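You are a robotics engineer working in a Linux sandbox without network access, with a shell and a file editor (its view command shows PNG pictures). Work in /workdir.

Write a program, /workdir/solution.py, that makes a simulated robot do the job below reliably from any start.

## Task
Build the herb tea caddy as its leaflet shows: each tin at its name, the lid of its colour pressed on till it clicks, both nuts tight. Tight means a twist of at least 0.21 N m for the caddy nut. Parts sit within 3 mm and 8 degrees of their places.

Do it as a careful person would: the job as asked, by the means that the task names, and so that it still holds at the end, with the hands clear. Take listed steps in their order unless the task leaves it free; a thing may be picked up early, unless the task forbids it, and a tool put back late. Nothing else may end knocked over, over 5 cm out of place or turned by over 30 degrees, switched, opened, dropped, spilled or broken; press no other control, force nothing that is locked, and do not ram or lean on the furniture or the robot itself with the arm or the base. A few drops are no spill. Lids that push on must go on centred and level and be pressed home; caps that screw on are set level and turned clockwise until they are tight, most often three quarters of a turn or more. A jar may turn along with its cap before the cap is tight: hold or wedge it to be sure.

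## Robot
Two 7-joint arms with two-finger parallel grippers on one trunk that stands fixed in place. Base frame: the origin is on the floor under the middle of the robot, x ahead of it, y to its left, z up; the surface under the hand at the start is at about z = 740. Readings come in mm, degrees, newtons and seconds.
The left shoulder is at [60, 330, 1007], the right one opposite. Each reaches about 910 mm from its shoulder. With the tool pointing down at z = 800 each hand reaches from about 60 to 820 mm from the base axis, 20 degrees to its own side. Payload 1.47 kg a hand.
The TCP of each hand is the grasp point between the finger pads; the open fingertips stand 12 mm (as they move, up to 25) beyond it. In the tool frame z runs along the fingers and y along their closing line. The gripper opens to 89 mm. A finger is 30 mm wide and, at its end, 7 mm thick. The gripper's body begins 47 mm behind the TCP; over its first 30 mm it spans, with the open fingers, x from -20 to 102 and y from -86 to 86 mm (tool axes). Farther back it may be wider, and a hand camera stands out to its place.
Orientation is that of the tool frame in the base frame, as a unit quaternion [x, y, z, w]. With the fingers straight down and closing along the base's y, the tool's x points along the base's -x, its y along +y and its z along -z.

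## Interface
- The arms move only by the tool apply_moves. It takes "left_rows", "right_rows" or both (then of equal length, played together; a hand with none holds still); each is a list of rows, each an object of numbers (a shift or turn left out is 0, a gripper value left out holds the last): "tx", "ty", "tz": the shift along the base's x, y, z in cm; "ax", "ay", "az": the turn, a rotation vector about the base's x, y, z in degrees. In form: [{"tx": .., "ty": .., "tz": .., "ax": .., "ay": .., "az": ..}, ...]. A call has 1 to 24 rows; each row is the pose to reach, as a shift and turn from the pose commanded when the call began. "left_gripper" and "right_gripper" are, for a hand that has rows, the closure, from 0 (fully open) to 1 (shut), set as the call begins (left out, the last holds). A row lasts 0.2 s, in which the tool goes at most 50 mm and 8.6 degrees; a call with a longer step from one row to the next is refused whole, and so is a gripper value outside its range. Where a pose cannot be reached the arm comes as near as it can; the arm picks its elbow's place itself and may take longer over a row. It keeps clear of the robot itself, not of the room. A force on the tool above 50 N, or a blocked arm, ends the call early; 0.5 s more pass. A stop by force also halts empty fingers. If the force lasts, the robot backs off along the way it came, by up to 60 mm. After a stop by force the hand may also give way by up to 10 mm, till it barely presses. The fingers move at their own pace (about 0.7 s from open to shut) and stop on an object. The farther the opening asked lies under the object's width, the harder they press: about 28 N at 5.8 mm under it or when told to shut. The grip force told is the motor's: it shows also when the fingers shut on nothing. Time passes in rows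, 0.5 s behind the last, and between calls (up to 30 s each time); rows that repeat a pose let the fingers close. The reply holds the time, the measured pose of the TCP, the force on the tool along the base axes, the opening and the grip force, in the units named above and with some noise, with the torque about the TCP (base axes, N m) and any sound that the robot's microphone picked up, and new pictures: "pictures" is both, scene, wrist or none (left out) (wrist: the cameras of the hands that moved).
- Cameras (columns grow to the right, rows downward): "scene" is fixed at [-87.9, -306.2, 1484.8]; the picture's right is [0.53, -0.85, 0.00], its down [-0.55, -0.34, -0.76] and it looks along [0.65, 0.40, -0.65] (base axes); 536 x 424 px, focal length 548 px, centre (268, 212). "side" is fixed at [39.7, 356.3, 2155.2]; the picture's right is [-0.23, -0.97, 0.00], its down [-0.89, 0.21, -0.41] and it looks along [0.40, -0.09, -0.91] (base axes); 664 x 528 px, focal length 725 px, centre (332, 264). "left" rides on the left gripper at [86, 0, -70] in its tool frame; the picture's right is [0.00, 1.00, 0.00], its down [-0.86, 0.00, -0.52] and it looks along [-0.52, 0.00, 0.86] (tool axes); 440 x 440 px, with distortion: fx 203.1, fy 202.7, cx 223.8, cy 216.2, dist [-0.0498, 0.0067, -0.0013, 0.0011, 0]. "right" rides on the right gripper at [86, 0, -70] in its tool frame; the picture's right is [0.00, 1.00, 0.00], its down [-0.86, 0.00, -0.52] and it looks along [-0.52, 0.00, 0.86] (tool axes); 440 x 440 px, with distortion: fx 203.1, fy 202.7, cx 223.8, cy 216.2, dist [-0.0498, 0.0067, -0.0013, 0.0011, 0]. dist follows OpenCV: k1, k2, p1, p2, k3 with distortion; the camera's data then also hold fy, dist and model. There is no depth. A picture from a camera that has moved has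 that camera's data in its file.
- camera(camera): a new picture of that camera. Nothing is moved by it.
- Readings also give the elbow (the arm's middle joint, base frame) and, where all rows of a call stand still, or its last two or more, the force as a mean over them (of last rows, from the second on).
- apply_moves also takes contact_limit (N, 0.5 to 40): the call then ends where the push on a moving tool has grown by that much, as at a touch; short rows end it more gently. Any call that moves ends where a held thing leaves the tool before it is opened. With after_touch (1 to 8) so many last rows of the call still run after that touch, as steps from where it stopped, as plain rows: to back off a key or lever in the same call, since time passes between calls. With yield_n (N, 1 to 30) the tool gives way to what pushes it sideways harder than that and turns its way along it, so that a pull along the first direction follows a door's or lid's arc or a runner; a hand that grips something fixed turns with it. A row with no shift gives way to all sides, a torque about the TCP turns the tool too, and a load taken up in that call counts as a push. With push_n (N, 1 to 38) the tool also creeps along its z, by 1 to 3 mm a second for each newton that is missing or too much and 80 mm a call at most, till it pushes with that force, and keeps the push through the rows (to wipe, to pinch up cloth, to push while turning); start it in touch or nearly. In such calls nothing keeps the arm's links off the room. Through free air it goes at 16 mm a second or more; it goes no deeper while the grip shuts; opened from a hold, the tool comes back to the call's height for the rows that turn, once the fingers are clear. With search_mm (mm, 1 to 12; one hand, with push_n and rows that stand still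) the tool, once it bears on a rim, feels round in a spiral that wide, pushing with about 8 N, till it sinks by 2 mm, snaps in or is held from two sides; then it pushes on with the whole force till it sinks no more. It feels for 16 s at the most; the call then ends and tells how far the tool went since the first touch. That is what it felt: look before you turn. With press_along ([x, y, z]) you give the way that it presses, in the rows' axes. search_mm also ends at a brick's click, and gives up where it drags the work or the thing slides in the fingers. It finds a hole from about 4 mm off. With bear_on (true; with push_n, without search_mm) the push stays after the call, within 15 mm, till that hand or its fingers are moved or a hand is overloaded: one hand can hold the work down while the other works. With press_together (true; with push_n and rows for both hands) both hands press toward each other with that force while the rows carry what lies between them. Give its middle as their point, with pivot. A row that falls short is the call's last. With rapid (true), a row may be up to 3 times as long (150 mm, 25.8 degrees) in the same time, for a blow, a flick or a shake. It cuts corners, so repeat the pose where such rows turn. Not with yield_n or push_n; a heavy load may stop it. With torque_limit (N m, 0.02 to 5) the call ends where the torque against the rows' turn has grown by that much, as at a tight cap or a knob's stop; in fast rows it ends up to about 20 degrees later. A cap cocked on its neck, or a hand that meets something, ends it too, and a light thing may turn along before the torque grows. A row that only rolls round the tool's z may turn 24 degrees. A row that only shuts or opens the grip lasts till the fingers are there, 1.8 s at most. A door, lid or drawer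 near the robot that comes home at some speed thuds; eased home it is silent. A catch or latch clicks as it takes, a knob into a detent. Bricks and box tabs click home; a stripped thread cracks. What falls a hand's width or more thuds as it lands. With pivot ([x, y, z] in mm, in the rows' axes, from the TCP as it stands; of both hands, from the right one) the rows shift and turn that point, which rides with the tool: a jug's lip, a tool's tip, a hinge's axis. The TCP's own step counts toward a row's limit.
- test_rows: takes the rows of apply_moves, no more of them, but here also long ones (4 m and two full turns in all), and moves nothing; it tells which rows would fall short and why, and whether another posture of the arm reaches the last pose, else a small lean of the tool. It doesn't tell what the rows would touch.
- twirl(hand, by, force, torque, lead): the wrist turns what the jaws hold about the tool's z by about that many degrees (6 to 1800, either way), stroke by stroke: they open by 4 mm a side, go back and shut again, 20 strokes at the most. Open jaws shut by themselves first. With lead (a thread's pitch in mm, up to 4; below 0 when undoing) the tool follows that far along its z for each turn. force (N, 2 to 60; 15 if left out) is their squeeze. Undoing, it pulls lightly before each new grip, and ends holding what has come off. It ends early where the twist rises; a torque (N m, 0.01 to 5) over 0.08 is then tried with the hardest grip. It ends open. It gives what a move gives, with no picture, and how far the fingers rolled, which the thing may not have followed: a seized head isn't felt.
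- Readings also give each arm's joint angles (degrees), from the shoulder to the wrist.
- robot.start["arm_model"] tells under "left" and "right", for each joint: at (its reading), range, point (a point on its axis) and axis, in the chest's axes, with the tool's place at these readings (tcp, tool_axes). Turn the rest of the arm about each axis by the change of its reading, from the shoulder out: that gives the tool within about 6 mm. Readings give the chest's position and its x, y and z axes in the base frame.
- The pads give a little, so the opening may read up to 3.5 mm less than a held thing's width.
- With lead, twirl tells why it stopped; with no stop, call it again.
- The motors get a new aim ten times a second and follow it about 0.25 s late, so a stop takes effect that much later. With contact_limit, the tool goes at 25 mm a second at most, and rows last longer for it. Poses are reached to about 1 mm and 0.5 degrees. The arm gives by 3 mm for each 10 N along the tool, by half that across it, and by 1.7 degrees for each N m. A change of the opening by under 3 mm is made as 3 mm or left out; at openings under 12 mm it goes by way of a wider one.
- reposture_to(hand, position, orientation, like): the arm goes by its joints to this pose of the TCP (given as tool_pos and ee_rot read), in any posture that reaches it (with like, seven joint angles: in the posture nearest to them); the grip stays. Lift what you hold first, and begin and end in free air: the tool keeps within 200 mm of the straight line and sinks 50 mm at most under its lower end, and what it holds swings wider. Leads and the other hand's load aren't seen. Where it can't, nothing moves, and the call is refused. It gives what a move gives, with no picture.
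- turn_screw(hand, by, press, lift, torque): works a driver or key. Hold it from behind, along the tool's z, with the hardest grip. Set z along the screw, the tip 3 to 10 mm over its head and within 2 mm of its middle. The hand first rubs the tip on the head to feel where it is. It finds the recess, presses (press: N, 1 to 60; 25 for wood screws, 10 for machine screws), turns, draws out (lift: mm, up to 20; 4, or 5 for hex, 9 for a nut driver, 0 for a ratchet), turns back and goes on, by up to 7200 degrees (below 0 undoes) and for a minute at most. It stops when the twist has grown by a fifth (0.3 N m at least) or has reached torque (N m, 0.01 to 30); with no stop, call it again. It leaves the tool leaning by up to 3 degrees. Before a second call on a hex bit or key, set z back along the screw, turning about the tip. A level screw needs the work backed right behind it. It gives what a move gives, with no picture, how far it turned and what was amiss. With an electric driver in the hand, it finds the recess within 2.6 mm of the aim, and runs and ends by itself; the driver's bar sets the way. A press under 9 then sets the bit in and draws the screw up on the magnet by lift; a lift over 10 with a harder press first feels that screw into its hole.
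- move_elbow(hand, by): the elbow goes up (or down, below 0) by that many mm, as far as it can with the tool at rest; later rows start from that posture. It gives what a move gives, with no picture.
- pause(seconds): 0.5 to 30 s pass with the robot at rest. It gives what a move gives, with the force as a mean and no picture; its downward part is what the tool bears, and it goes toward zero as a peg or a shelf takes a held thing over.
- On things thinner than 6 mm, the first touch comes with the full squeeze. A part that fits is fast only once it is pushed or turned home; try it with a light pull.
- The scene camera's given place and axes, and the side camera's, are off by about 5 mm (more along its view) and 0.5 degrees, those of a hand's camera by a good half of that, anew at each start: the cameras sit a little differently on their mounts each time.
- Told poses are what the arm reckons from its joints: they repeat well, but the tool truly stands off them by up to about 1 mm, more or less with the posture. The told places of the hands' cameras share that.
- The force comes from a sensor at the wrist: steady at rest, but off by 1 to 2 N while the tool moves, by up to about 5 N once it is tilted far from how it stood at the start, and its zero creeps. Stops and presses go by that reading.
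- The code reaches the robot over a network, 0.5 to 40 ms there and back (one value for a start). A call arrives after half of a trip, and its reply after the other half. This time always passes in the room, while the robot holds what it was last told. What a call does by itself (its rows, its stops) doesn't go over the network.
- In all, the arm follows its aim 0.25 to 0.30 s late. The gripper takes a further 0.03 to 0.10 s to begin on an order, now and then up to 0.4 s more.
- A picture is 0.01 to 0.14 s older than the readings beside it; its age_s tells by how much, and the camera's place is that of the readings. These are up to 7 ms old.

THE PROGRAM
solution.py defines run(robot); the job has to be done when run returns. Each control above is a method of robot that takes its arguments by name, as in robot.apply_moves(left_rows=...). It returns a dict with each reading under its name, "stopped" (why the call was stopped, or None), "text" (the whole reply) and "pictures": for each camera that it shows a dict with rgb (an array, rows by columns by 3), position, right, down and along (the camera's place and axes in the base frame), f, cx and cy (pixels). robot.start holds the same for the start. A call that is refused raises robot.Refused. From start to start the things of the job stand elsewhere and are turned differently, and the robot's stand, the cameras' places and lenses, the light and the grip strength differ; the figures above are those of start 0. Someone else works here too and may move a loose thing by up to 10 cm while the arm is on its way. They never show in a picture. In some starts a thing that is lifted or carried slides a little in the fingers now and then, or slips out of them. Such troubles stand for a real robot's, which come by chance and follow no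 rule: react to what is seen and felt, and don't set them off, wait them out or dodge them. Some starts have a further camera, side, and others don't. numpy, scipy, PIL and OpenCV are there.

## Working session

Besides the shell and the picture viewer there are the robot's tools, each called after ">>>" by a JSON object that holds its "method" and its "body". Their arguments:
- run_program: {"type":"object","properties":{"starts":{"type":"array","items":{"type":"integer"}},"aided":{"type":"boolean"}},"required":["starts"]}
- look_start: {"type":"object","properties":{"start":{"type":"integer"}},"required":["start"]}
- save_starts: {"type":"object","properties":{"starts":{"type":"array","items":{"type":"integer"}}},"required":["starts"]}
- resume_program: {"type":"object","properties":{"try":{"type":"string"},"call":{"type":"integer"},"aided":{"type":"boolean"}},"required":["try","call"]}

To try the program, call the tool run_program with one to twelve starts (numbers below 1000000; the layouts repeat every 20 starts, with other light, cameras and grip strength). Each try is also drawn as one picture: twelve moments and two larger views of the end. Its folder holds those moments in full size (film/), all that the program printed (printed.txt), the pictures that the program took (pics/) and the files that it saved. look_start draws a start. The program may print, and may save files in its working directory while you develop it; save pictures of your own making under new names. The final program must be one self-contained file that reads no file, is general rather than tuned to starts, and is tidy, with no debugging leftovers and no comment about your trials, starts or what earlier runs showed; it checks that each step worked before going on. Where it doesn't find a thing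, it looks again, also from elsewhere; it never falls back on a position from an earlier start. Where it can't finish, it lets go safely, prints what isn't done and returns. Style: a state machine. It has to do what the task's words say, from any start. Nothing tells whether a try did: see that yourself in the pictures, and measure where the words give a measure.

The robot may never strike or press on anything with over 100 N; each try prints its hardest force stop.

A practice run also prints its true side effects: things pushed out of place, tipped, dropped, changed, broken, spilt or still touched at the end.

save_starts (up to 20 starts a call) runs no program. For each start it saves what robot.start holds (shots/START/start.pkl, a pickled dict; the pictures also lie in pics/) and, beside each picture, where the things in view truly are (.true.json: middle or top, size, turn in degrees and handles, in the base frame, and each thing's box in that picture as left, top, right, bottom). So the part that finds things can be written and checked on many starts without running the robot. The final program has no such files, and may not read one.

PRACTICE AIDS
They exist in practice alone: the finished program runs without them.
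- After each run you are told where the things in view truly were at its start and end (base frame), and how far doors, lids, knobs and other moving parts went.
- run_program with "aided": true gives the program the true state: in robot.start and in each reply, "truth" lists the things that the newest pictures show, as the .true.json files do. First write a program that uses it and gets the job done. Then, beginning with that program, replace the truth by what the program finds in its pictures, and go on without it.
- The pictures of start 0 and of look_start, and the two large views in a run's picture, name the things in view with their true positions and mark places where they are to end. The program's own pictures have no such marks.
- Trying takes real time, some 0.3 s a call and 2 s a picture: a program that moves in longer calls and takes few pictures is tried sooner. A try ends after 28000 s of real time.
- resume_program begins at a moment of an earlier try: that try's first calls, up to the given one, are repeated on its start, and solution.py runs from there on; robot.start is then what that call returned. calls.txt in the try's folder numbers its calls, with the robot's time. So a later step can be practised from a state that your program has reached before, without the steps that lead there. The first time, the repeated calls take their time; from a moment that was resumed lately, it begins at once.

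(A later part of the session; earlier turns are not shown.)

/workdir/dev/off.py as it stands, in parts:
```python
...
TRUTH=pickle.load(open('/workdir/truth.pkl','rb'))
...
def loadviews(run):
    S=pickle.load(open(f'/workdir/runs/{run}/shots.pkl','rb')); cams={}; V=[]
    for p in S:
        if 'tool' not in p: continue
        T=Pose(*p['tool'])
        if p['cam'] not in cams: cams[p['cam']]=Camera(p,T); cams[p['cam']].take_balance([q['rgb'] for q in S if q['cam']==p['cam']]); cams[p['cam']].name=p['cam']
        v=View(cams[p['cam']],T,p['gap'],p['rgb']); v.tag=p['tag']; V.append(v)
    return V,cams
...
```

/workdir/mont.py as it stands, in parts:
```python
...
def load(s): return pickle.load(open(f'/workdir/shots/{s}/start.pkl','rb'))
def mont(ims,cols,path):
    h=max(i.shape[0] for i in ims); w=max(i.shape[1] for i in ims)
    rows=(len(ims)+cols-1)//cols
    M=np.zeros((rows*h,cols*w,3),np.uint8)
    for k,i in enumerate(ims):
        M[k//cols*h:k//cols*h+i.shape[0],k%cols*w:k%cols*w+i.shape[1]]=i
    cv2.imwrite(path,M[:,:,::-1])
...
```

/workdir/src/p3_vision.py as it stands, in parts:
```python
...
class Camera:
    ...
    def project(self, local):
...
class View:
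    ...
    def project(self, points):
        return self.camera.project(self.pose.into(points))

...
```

```bash
cd /workdir && cat dev/xarm.py && cat solution.py | head -80
```

```text
import pickle, time
np.set_printoptions(suppress=True,precision=1,linewidth=170)
class XA:
    def __init__(s,W,name):
        s.W=W; s.r=W.r; s.n=name; m=s.r.start.get('arm_model')
        s.sh=np.array([60,330 if name=='left' else -330,1007.]); s.sg=1 if name=='left' else -1
    def rd(s,k): return s.W.last[s.n+'_'+k]
    @property
    def pose(s): return Pose(s.rd('tool_pos'),Rotation.from_quat(s.rd('ee_rot')).as_matrix())
    def outward(s,p,z):
        d=p-s.sh; return unit(d-z*(d@z))
    def twist(s,P):
        e=s.outward(P.p,P.z); return math.degrees(math.atan2(np.cross(e,-P.x)@-P.z,e@-P.x))%360
    def orient(s,p,z,tw):
        x=-(rot(-z*tw)@s.outward(p,z)); return Pose(p,np.array([x,np.cross(z,x),z]).T)
    def span(s,P): return norm(P.p-247*P.z-76*s.outward(P.p,P.z)-s.sh)
    def rows(s,rows,**kw):
        g=kw.pop('gap',None)
        if g is not None: kw[s.n+'_gripper']=float(np.clip(1-g/FULL_GAP,0,1))
        R=[dict(tx=d[0]/10,ty=d[1]/10,tz=d[2]/10,ax=a[0],ay=a[1],az=a[2]) for d,a in rows]
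        s.W.last=s.r.apply_moves(**{s.n+'_rows':R},**kw); return s.W.last
    def show(s,tag=''):
        L=s.W.last; P=s.pose
        extra=[l for l in L['text'].split('\n') if not any(l.startswith(k) for k in('clock','left_','right_','chest','left joints','right joints'))]
        print(tag,s.n[0],P.p,'yaw %.1f tilt %.1f'%(heading(-P.x),angle(P.z,-UP)),'F',s.rd('force'),'T',s.rd('wrist_torque'),'gap',s.rd('finger_gap'),s.rd('finger_force'),'|'.join(extra).replace('the force on the tool changed by as much as was asked; the commanded pose now lies on the row\'s line, as far along as the tool got','TOUCH')[:300])
    def go(s,G,gap=None,tag='go'):
        for it in range(6):
            P=s.pose; t0=s.twist(P); est=180+s.sg*s.rd('joint angles')[6]; t0=est+wrap(t0-est); t1=s.twist(G)
            n=max(1,math.ceil(norm(G.p-P.p)/40),math.ceil((abs(t1-t0)+angle(P.z,G.z)+angle((P.p-s.sh)*[1,1,0],(G.p-s.sh)*[1,1,0]))/7))
            rv=rotvec(swing(P.z,G.z)); rows=[]
            for k in list(range(1,min(n,22)+1)):
                Q=s.orient(P.p+(G.p-P.p)*k/n,rot(rv*k/n)@P.z,t0+(t1-t0)*k/n); rows.append((Q.p-P.p,rotvec(Q.R@P.R.T)))
            s.rows(rows+rows[-1:],gap=gap)
            if n<=22: break
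        e=s.pose.p-G.p
        if tag: s.show(tag+' err %.1f'%norm(e))
    def rel(s,d,a=(0,0,0),step=30,hold=1,tag='rel',**kw):
        d=np.array(d,float);a=np.array(a,float); n=max(1,math.ceil(norm(d)/step),math.ceil(norm(a)/8))
        s.rows([(d*k/n,a*k/n) for k in list(range(1,n+1))+[n]*hold],**kw)
        if tag: s.show(tag)
    def grip(s,gap): s.rel((0,0,0),hold=1,gap=gap,tag='grip')
    def shot(s,tag=''): return s.W.shot(s.n,tag)
    def look(s,tgt,yaw,height,lean=(0,0,0),tag=''):
        R=rot(lean)@downward(yaw); al=R@np.array([-0.35,0,0.937]); cam=np.array(tgt,float)+al*height/al[2]
        s.go(Pose(cam-R@[86,0,-70.],R),tag=''); s.shot(tag)
class XW:
    def __init__(s,r): s.r=r; s.last=r.start; s.shots=[]; s.L=XA(s,'left'); s.R=XA(s,'right')
    def shot(s,h,tag=''):
        pic=dict(s.r.camera(camera=h)['pictures'][h]); pic['tag']=tag; pic['cam']=h
        if h in('left','right'):
            a=s.L if h=='left' else s.R; pic['tool']=(a.pose.p,a.pose.R); pic['gap']=a.rd('finger_gap')
        s.shots.append(pic); pickle.dump(s.shots,open('shots.pkl','wb')); return pic
def truth(W,name,cam='left'):
    r=W.r.camera(camera=cam); pic=dict(r['pictures'][cam]); pic['tag']=name; pic['cam']=cam
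    if cam in('left','right'):
        a=W.L if cam=='left' else W.R; pic['tool']=(a.pose.p,a.pose.R); pic['gap']=a.rd('finger_gap')
    pic['truth']=r.get('truth'); W.shots.append(pic); pickle.dump(W.shots,open('shots.pkl','wb'))
    T=r['truth']; T=T['things'] if isinstance(T,dict) else T
    return [t for t in T if t['name']==name]
def wig(L,amp=1.2,yw=.6,n=3):
    P=L.pose; rows=[]
    for k in range(1,25):
        a=min(1,k/12)*(k<24); rows.append((P.x*amp*a*math.sin(k*.45)+P.y*amp*a*math.sin(k*1.1),UP*yw*a*math.sin(k*.75)))
    L.rows(rows,push_n=n); L.show('  wig')
def seat(L,z,lim=4,amp=1.2,yw=.6):
    for it in range(4):
        L.rel((0,0,z-2-L.pose.p[2]),step=4,contact_limit=lim,tag='  down')
        if L.pose.p[2]<z+1.5: break
        wig(L,amp,yw)
import math

import cv2
import numpy as np
from scipy.spatial.transform import Rotation

UP = np.array([0.0, 0.0, 1.0])
FULL_GAP = 88.8


def unit(v):
    v = np.asarray(v, float)
    return v / np.maximum(np.linalg.norm(v, axis=-1, keepdims=True), 1e-9)


def norm(v):
    return float(np.linalg.norm(v))


def rot(vector):
    """Rotation matrix of a rotation vector in degrees."""
    return cv2.Rodrigues(np.radians(np.asarray(vector, float)))[0]


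def rotvec(matrix):
    return Rotation.from_matrix(matrix).as_rotvec(degrees=True)


def spin(degrees):
    return rot(UP * degrees)


def angle(a, b):
    return math.degrees(math.acos(np.clip(unit(a) @ unit(b), -1.0, 1.0)))


def wrap(degrees, period=360.0):
    return (degrees + period / 2) % period - period / 2


def heading(v):
    return math.degrees(math.atan2(v[1], v[0]))


def swing(a, b):
    """The shortest rotation that takes direction a to direction b."""
    axis = np.cross(a, b)
    if norm(axis) < 1e-9:
        axis = np.cross(a, [1.0, 0.3, 0.1])
    return rot(unit(axis) * angle(a, b))


class Pose:
    """A rigid frame: place p and axes R (as columns)."""

    def __init__(self, p=(0, 0, 0), R=None):
        self.p = np.array(p, float)
        self.R = np.eye(3) if R is None else np.array(R, float)

    def __matmul__(self, other):
        return Pose(self.p + self.R @ other.p, self.R @ other.R)

    def inverse(self):
        return Pose(-self.p @ self.R, self.R.T)

    def out(self, points):
        return np.asarray(points, float) @ self.R.T + self.p

    def into(self, points):
        return (np.asarray(points, float) - self.p) @ self.R

    def shifted(self, shift):
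        return Pose(self.p + shift, self.R)

    def turned(self, matrix, about=None):
        about = self.p if about is None else about
        return Pose(about + matrix @ (self.p - about), matrix @ self.R)

    @property
    def x(self):
```

View /workdir/start0/pics/000_scene.png

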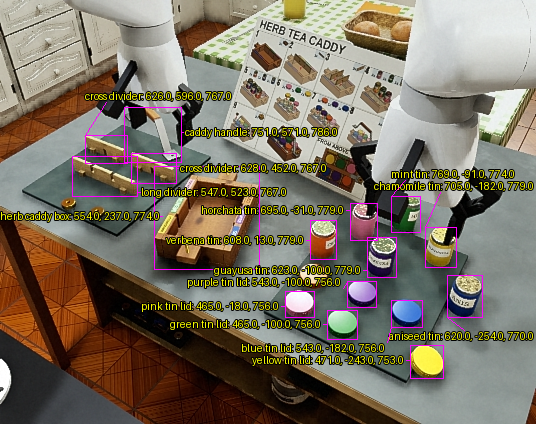

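View /workdir/v/a.png

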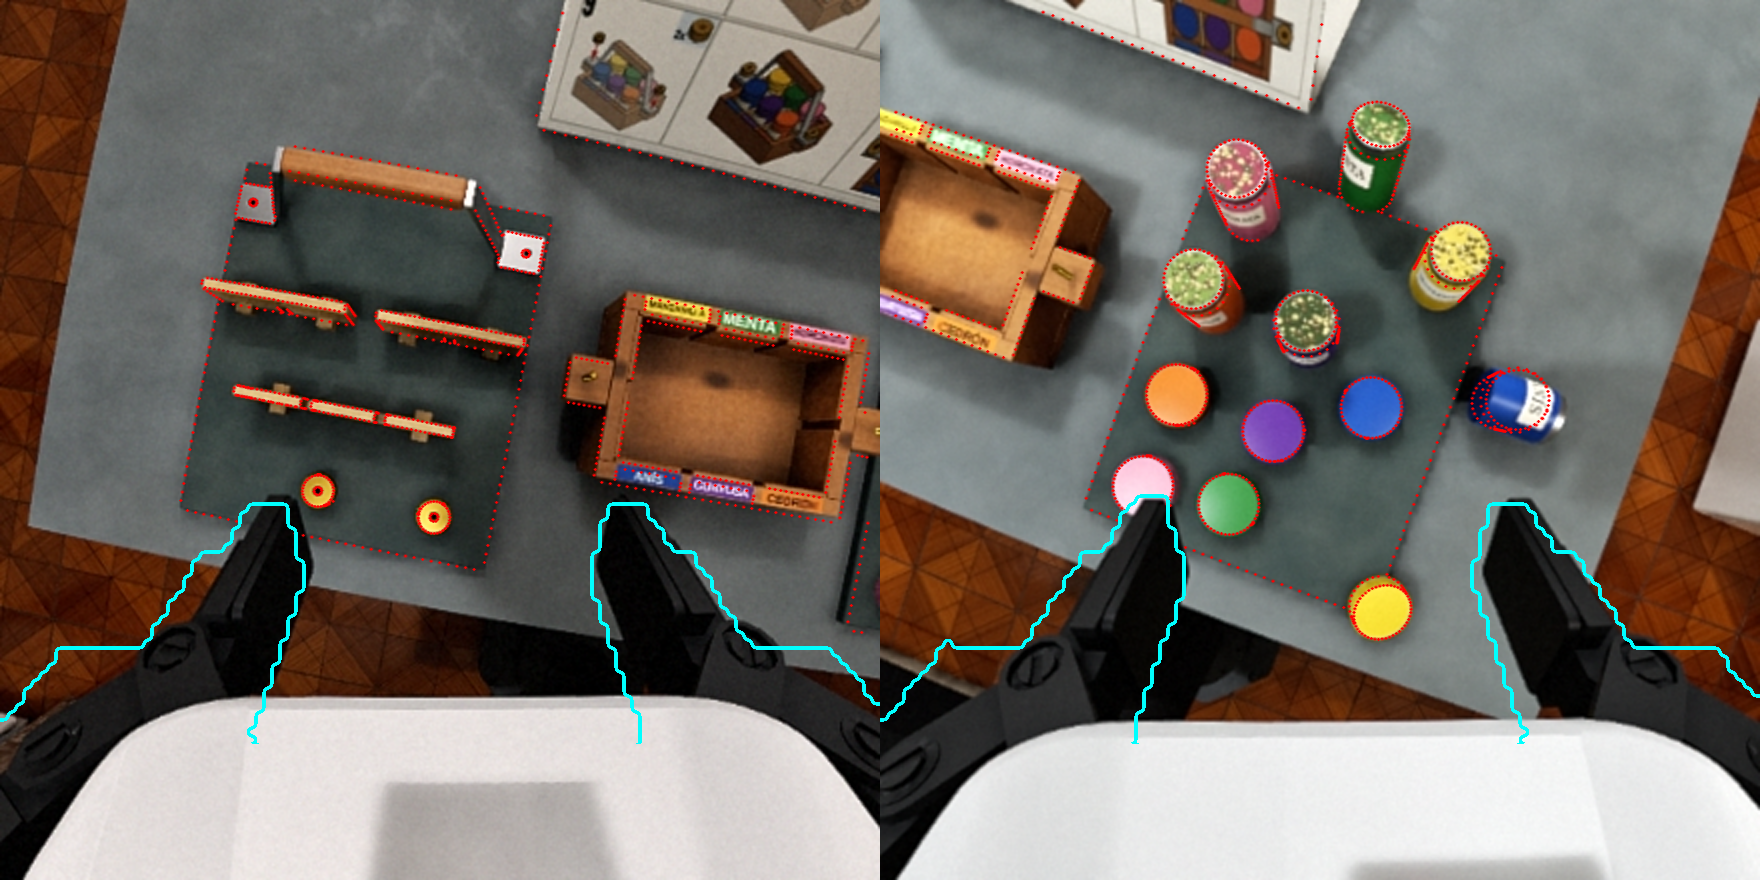

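```bash
cd /workdir && cat dev/e11.py mont.py sh.py; ls runs; python -c "
import pickle
T=pickle.load(open('truth.pkl','rb'))
for q in T[19]: print(q)
"
```

```text
def run(robot):
    W=XW(robot); L,R=W.L,W.R
    def view(A,c,lean=31,tw=180):
        c=np.array(c,float); e=unit((c-A.sh)*[1,1,0]); z=-UP*math.cos(math.radians(lean))+e*math.sin(math.radians(lean))
        P=A.orient(c,z,tw); P=A.orient(c-P.R@[86,0,-70],z,tw); A.go(P,tag=''); 
        e=norm(A.pose.p-P.p)
        if e>2: A.show('short %.1f'%e)
        A.shot('survey')
    def park(A): A.go(A.orient(np.array([300,520*A.sg,1060.]),-UP,180),tag='')
    park(R)
    for c in((500,570,1080),(660,580,1110),(540,420,1100),(640,280,1130),(480,230,1080),(560,80,1110)): view(L,c)
    park(L)
    for c in((470,-280,1080),(680,-230,1110),(560,-140,1080),(660,-30,1130),(470,-10,1080)): view(R,c)
import pickle,sys,cv2,numpy as np
def load(s): return pickle.load(open(f'/workdir/shots/{s}/start.pkl','rb'))
def mont(ims,cols,path):
    h=max(i.shape[0] for i in ims); w=max(i.shape[1] for i in ims)
    rows=(len(ims)+cols-1)//cols
    M=np.zeros((rows*h,cols*w,3),np.uint8)
    for k,i in enumerate(ims):
        M[k//cols*h:k//cols*h+i.shape[0],k%cols*w:k%cols*w+i.shape[1]]=i
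    cv2.imwrite(path,M[:,:,::-1])
if __name__=='__main__':
    for a in range(0,20,10):
        ims=[]
        for s in range(a,a+10):
            d=load(s); im=d['scene']['rgb'].copy() if 'scene' in d else d['pictures']['scene']['rgb'].copy()
            cv2.putText(im,str(s),(5,20),0,0.7,(255,0,0),2); ims.append(im)
        mont(ims,4,f'v/scene{a}.png')
import pickle,sys,cv2,numpy as np
from mont import mont
def show(run,idx,out='v/a.png',sc=2,cols=2,crop=None):
    S=pickle.load(open(f'/workdir/runs/{run}/shots.pkl','rb'))
    ims=[]
    for i in idx:
        im=S[i]['rgb']
        if crop: im=im[crop[1]:crop[3],crop[0]:crop[2]]
        ims.append(cv2.resize(im,None,fx=sc,fy=sc,interpolation=cv2.INTER_CUBIC))
    mont(ims,cols,out)
if __name__=='__main__':
    show(sys.argv[1],[int(a) for a in sys.argv[2].split(',')],sys.argv[3] if len(sys.argv)>3 else 'v/a.png')
002_start0
003_start0
004_start0
005_start0
006_start0
007_start0
008_start0
009_start0
010_start0
011_start0
012_start0
013_start0
014_start0
015_start0
016_start1
017_start10
017_start13
017_start16
017_start18
017_start19
017_start2
017_start3
017_start5
017_start6
017_start8
017_start9
{'name': 'herb caddy box', 'centre': [597.0, 201.0, 774.0], 'size': [272.0, 148.0, 69.0], 'yaw': -90.0, 'tilt': 0, 'foot_top_z': [740.0, 809.0], 'box': [151, 210, 288, 280]}
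{'name': 'long divider', 'centre': [537.0, 506.0, 767.0], 'size': [179.0, 8.0, 37.0], 'yaw': -91.0, 'tilt': 0, 'foot_top_z': [749.0, 786.0], 'box': [324, 216, 422, 230]}
{'name': 'cross divider', 'centre': [618.0, 578.0, 767.0], 'size': [119.0, 8.0, 37.0], 'yaw': -91.0, 'tilt': 0, 'foot_top_z': [749.0, 786.0], 'box': [359, 245, 421, 260]}
{'name': 'cross divider', 'centre': [617.0, 434.0, 767.0], 'size': [119.0, 8.0, 37.0], 'yaw': -91.0, 'tilt': 0, 'foot_top_z': [749.0, 786.0], 'box': [297, 246, 358, 260]}
{'name': 'chamomile tin', 'centre': [705.0, -182.0, 779.0], 'size': [46.0, 46.0, 60.0], 'yaw': -90.0, 'tilt': 0, 'foot_top_z': [749.0, 809.0], 'box': [43, 268, 79, 301]}
{'name': 'mint tin', 'centre': [767.0, -99.0, 774.0], 'size': [46.0, 46.0, 60.0], 'yaw': -140.0, 'tilt': 14, 'foot_top_z': [737.0, 811.0], 'box': [89, 285, 110, 312]}
{'name': 'horchata tin', 'centre': [705.0, -18.0, 779.0], 'size': [46.0, 46.0, 60.0], 'yaw': -90.0, 'tilt': 0, 'foot_top_z': [749.0, 809.0]}
{'name': 'aniseed tin', 'centre': [629.0, -273.0, 763.0], 'size': [46.0, 46.0, 60.0], 'yaw': -179.0, 'tilt': 90, 'foot_top_z': [732.0, 794.0], 'box': [-6, 245, 36, 266]}
{'name': 'guayusa tin', 'centre': [623.0, -100.0, 779.0], 'size': [46.0, 46.0, 60.0], 'yaw': -90.0, 'tilt': 0, 'foot_top_z': [749.0, 809.0], 'box': [62, 242, 99, 276]}
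{'name': 'verbena tin', 'centre': [623.0, -18.0, 779.0], 'size': [46.0, 46.0, 60.0], 'yaw': -90.0, 'tilt': 0, 'foot_top_z': [749.0, 809.0], 'box': [100, 243, 133, 277]}
{'name': 'caddy handle', 'centre': [702.0, 505.0, 790.0], 'size': [272.0, 32.0, 82.0], 'yaw': -91.0, 'tilt': 0, 'foot_top_z': [749.0, 831.0], 'box': [287, 268, 398, 306]}
{'name': 'yellow tin lid', 'centre': [438.0, -231.0, 753.0], 'size': [49.0, 49.0, 14.0], 'yaw': 168.0, 'tilt': 15, 'foot_top_z': [738.0, 768.0], 'box': [-11, 161, 3, 188]}
{'name': 'green tin lid', 'centre': [476.0, -87.0, 756.0], 'size': [49.0, 49.0, 14.0], 'yaw': 89.0, 'tilt': 0, 'foot_top_z': [749.0, 763.0], 'box': [51, 179, 82, 206]}
{'name': 'pink tin lid', 'centre': [465.0, -18.0, 756.0], 'size': [49.0, 49.0, 14.0], 'yaw': -90.0, 'tilt': 0, 'foot_top_z': [749.0, 763.0], 'box': [84, 172, 115, 200]}
{'name': 'blue tin lid', 'centre': [588.0, -166.0, 756.0], 'size': [49.0, 49.0, 14.0], 'yaw': -3.0, 'tilt': 0, 'foot_top_z': [749.0, 763.0], 'box': [39, 229, 67, 250]}
{'name': 'purple tin lid', 'centre': [543.0, -100.0, 756.0], 'size': [49.0, 49.0, 14.0], 'yaw': -90.0, 'tilt': 0, 'foot_top_z': [749.0, 763.0], 'box': [59, 211, 87, 234]}
```

```bash
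cd /workdir && export OMP_NUM_THREADS=1 OPENBLAS_NUM_THREADS=1 && cat > dev/t2.py <<'E'
exec(open('/workdir/dev/off.py').read())
ims=[]
for s in (19,18,6,5,8):
    V,cams=loadviews(f'017_start{s}')
    for q in TRUTH[s]:
        if q['tilt']>60:
            print(s,q)
            for v in V[6:]:
                u=v.project(np.array([q['centre']]))[0]
                M=np.array([[5,0,150-5*u[0]],[0,5,150-5*u[1]]]); ims.append(cv2.warpAffine(v.rgb,M,(300,300),flags=cv2.INTER_CUBIC))
mont(ims,5,'v/a.png')
E
python dev/t2.py
```

```text
19 {'name': 'aniseed tin', 'centre': [629.0, -273.0, 763.0], 'size': [46.0, 46.0, 60.0], 'yaw': -179.0, 'tilt': 90, 'foot_top_z': [732.0, 794.0], 'box': [-6, 245, 36, 266]}
18 {'name': 'aniseed tin', 'centre': [622.0, -183.0, 763.0], 'size': [46.0, 46.0, 60.0], 'yaw': 1.0, 'tilt': 90, 'foot_top_z': [730.0, 795.0], 'box': [-11, 224, 31, 246]}
6 {'name': 'aniseed tin', 'centre': [667.0, -270.0, 763.0], 'size': [46.0, 46.0, 60.0], 'yaw': -179.0, 'tilt': 90, 'foot_top_z': [732.0, 794.0], 'box': [12, 251, 55, 273]}
5 {'name': 'chamomile tin', 'centre': [786.0, -178.0, 763.0], 'size': [46.0, 46.0, 60.0], 'yaw': -84.0, 'tilt': 90, 'foot_top_z': [736.0, 789.0], 'box': [99, 280, 113, 297]}
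8 {'name': 'mint tin', 'centre': [794.0, -174.0, 763.0], 'size': [46.0, 46.0, 60.0], 'yaw': -99.0, 'tilt': 90, 'foot_top_z': [731.0, 796.0], 'box': [45, 274, 75, 306]}
```

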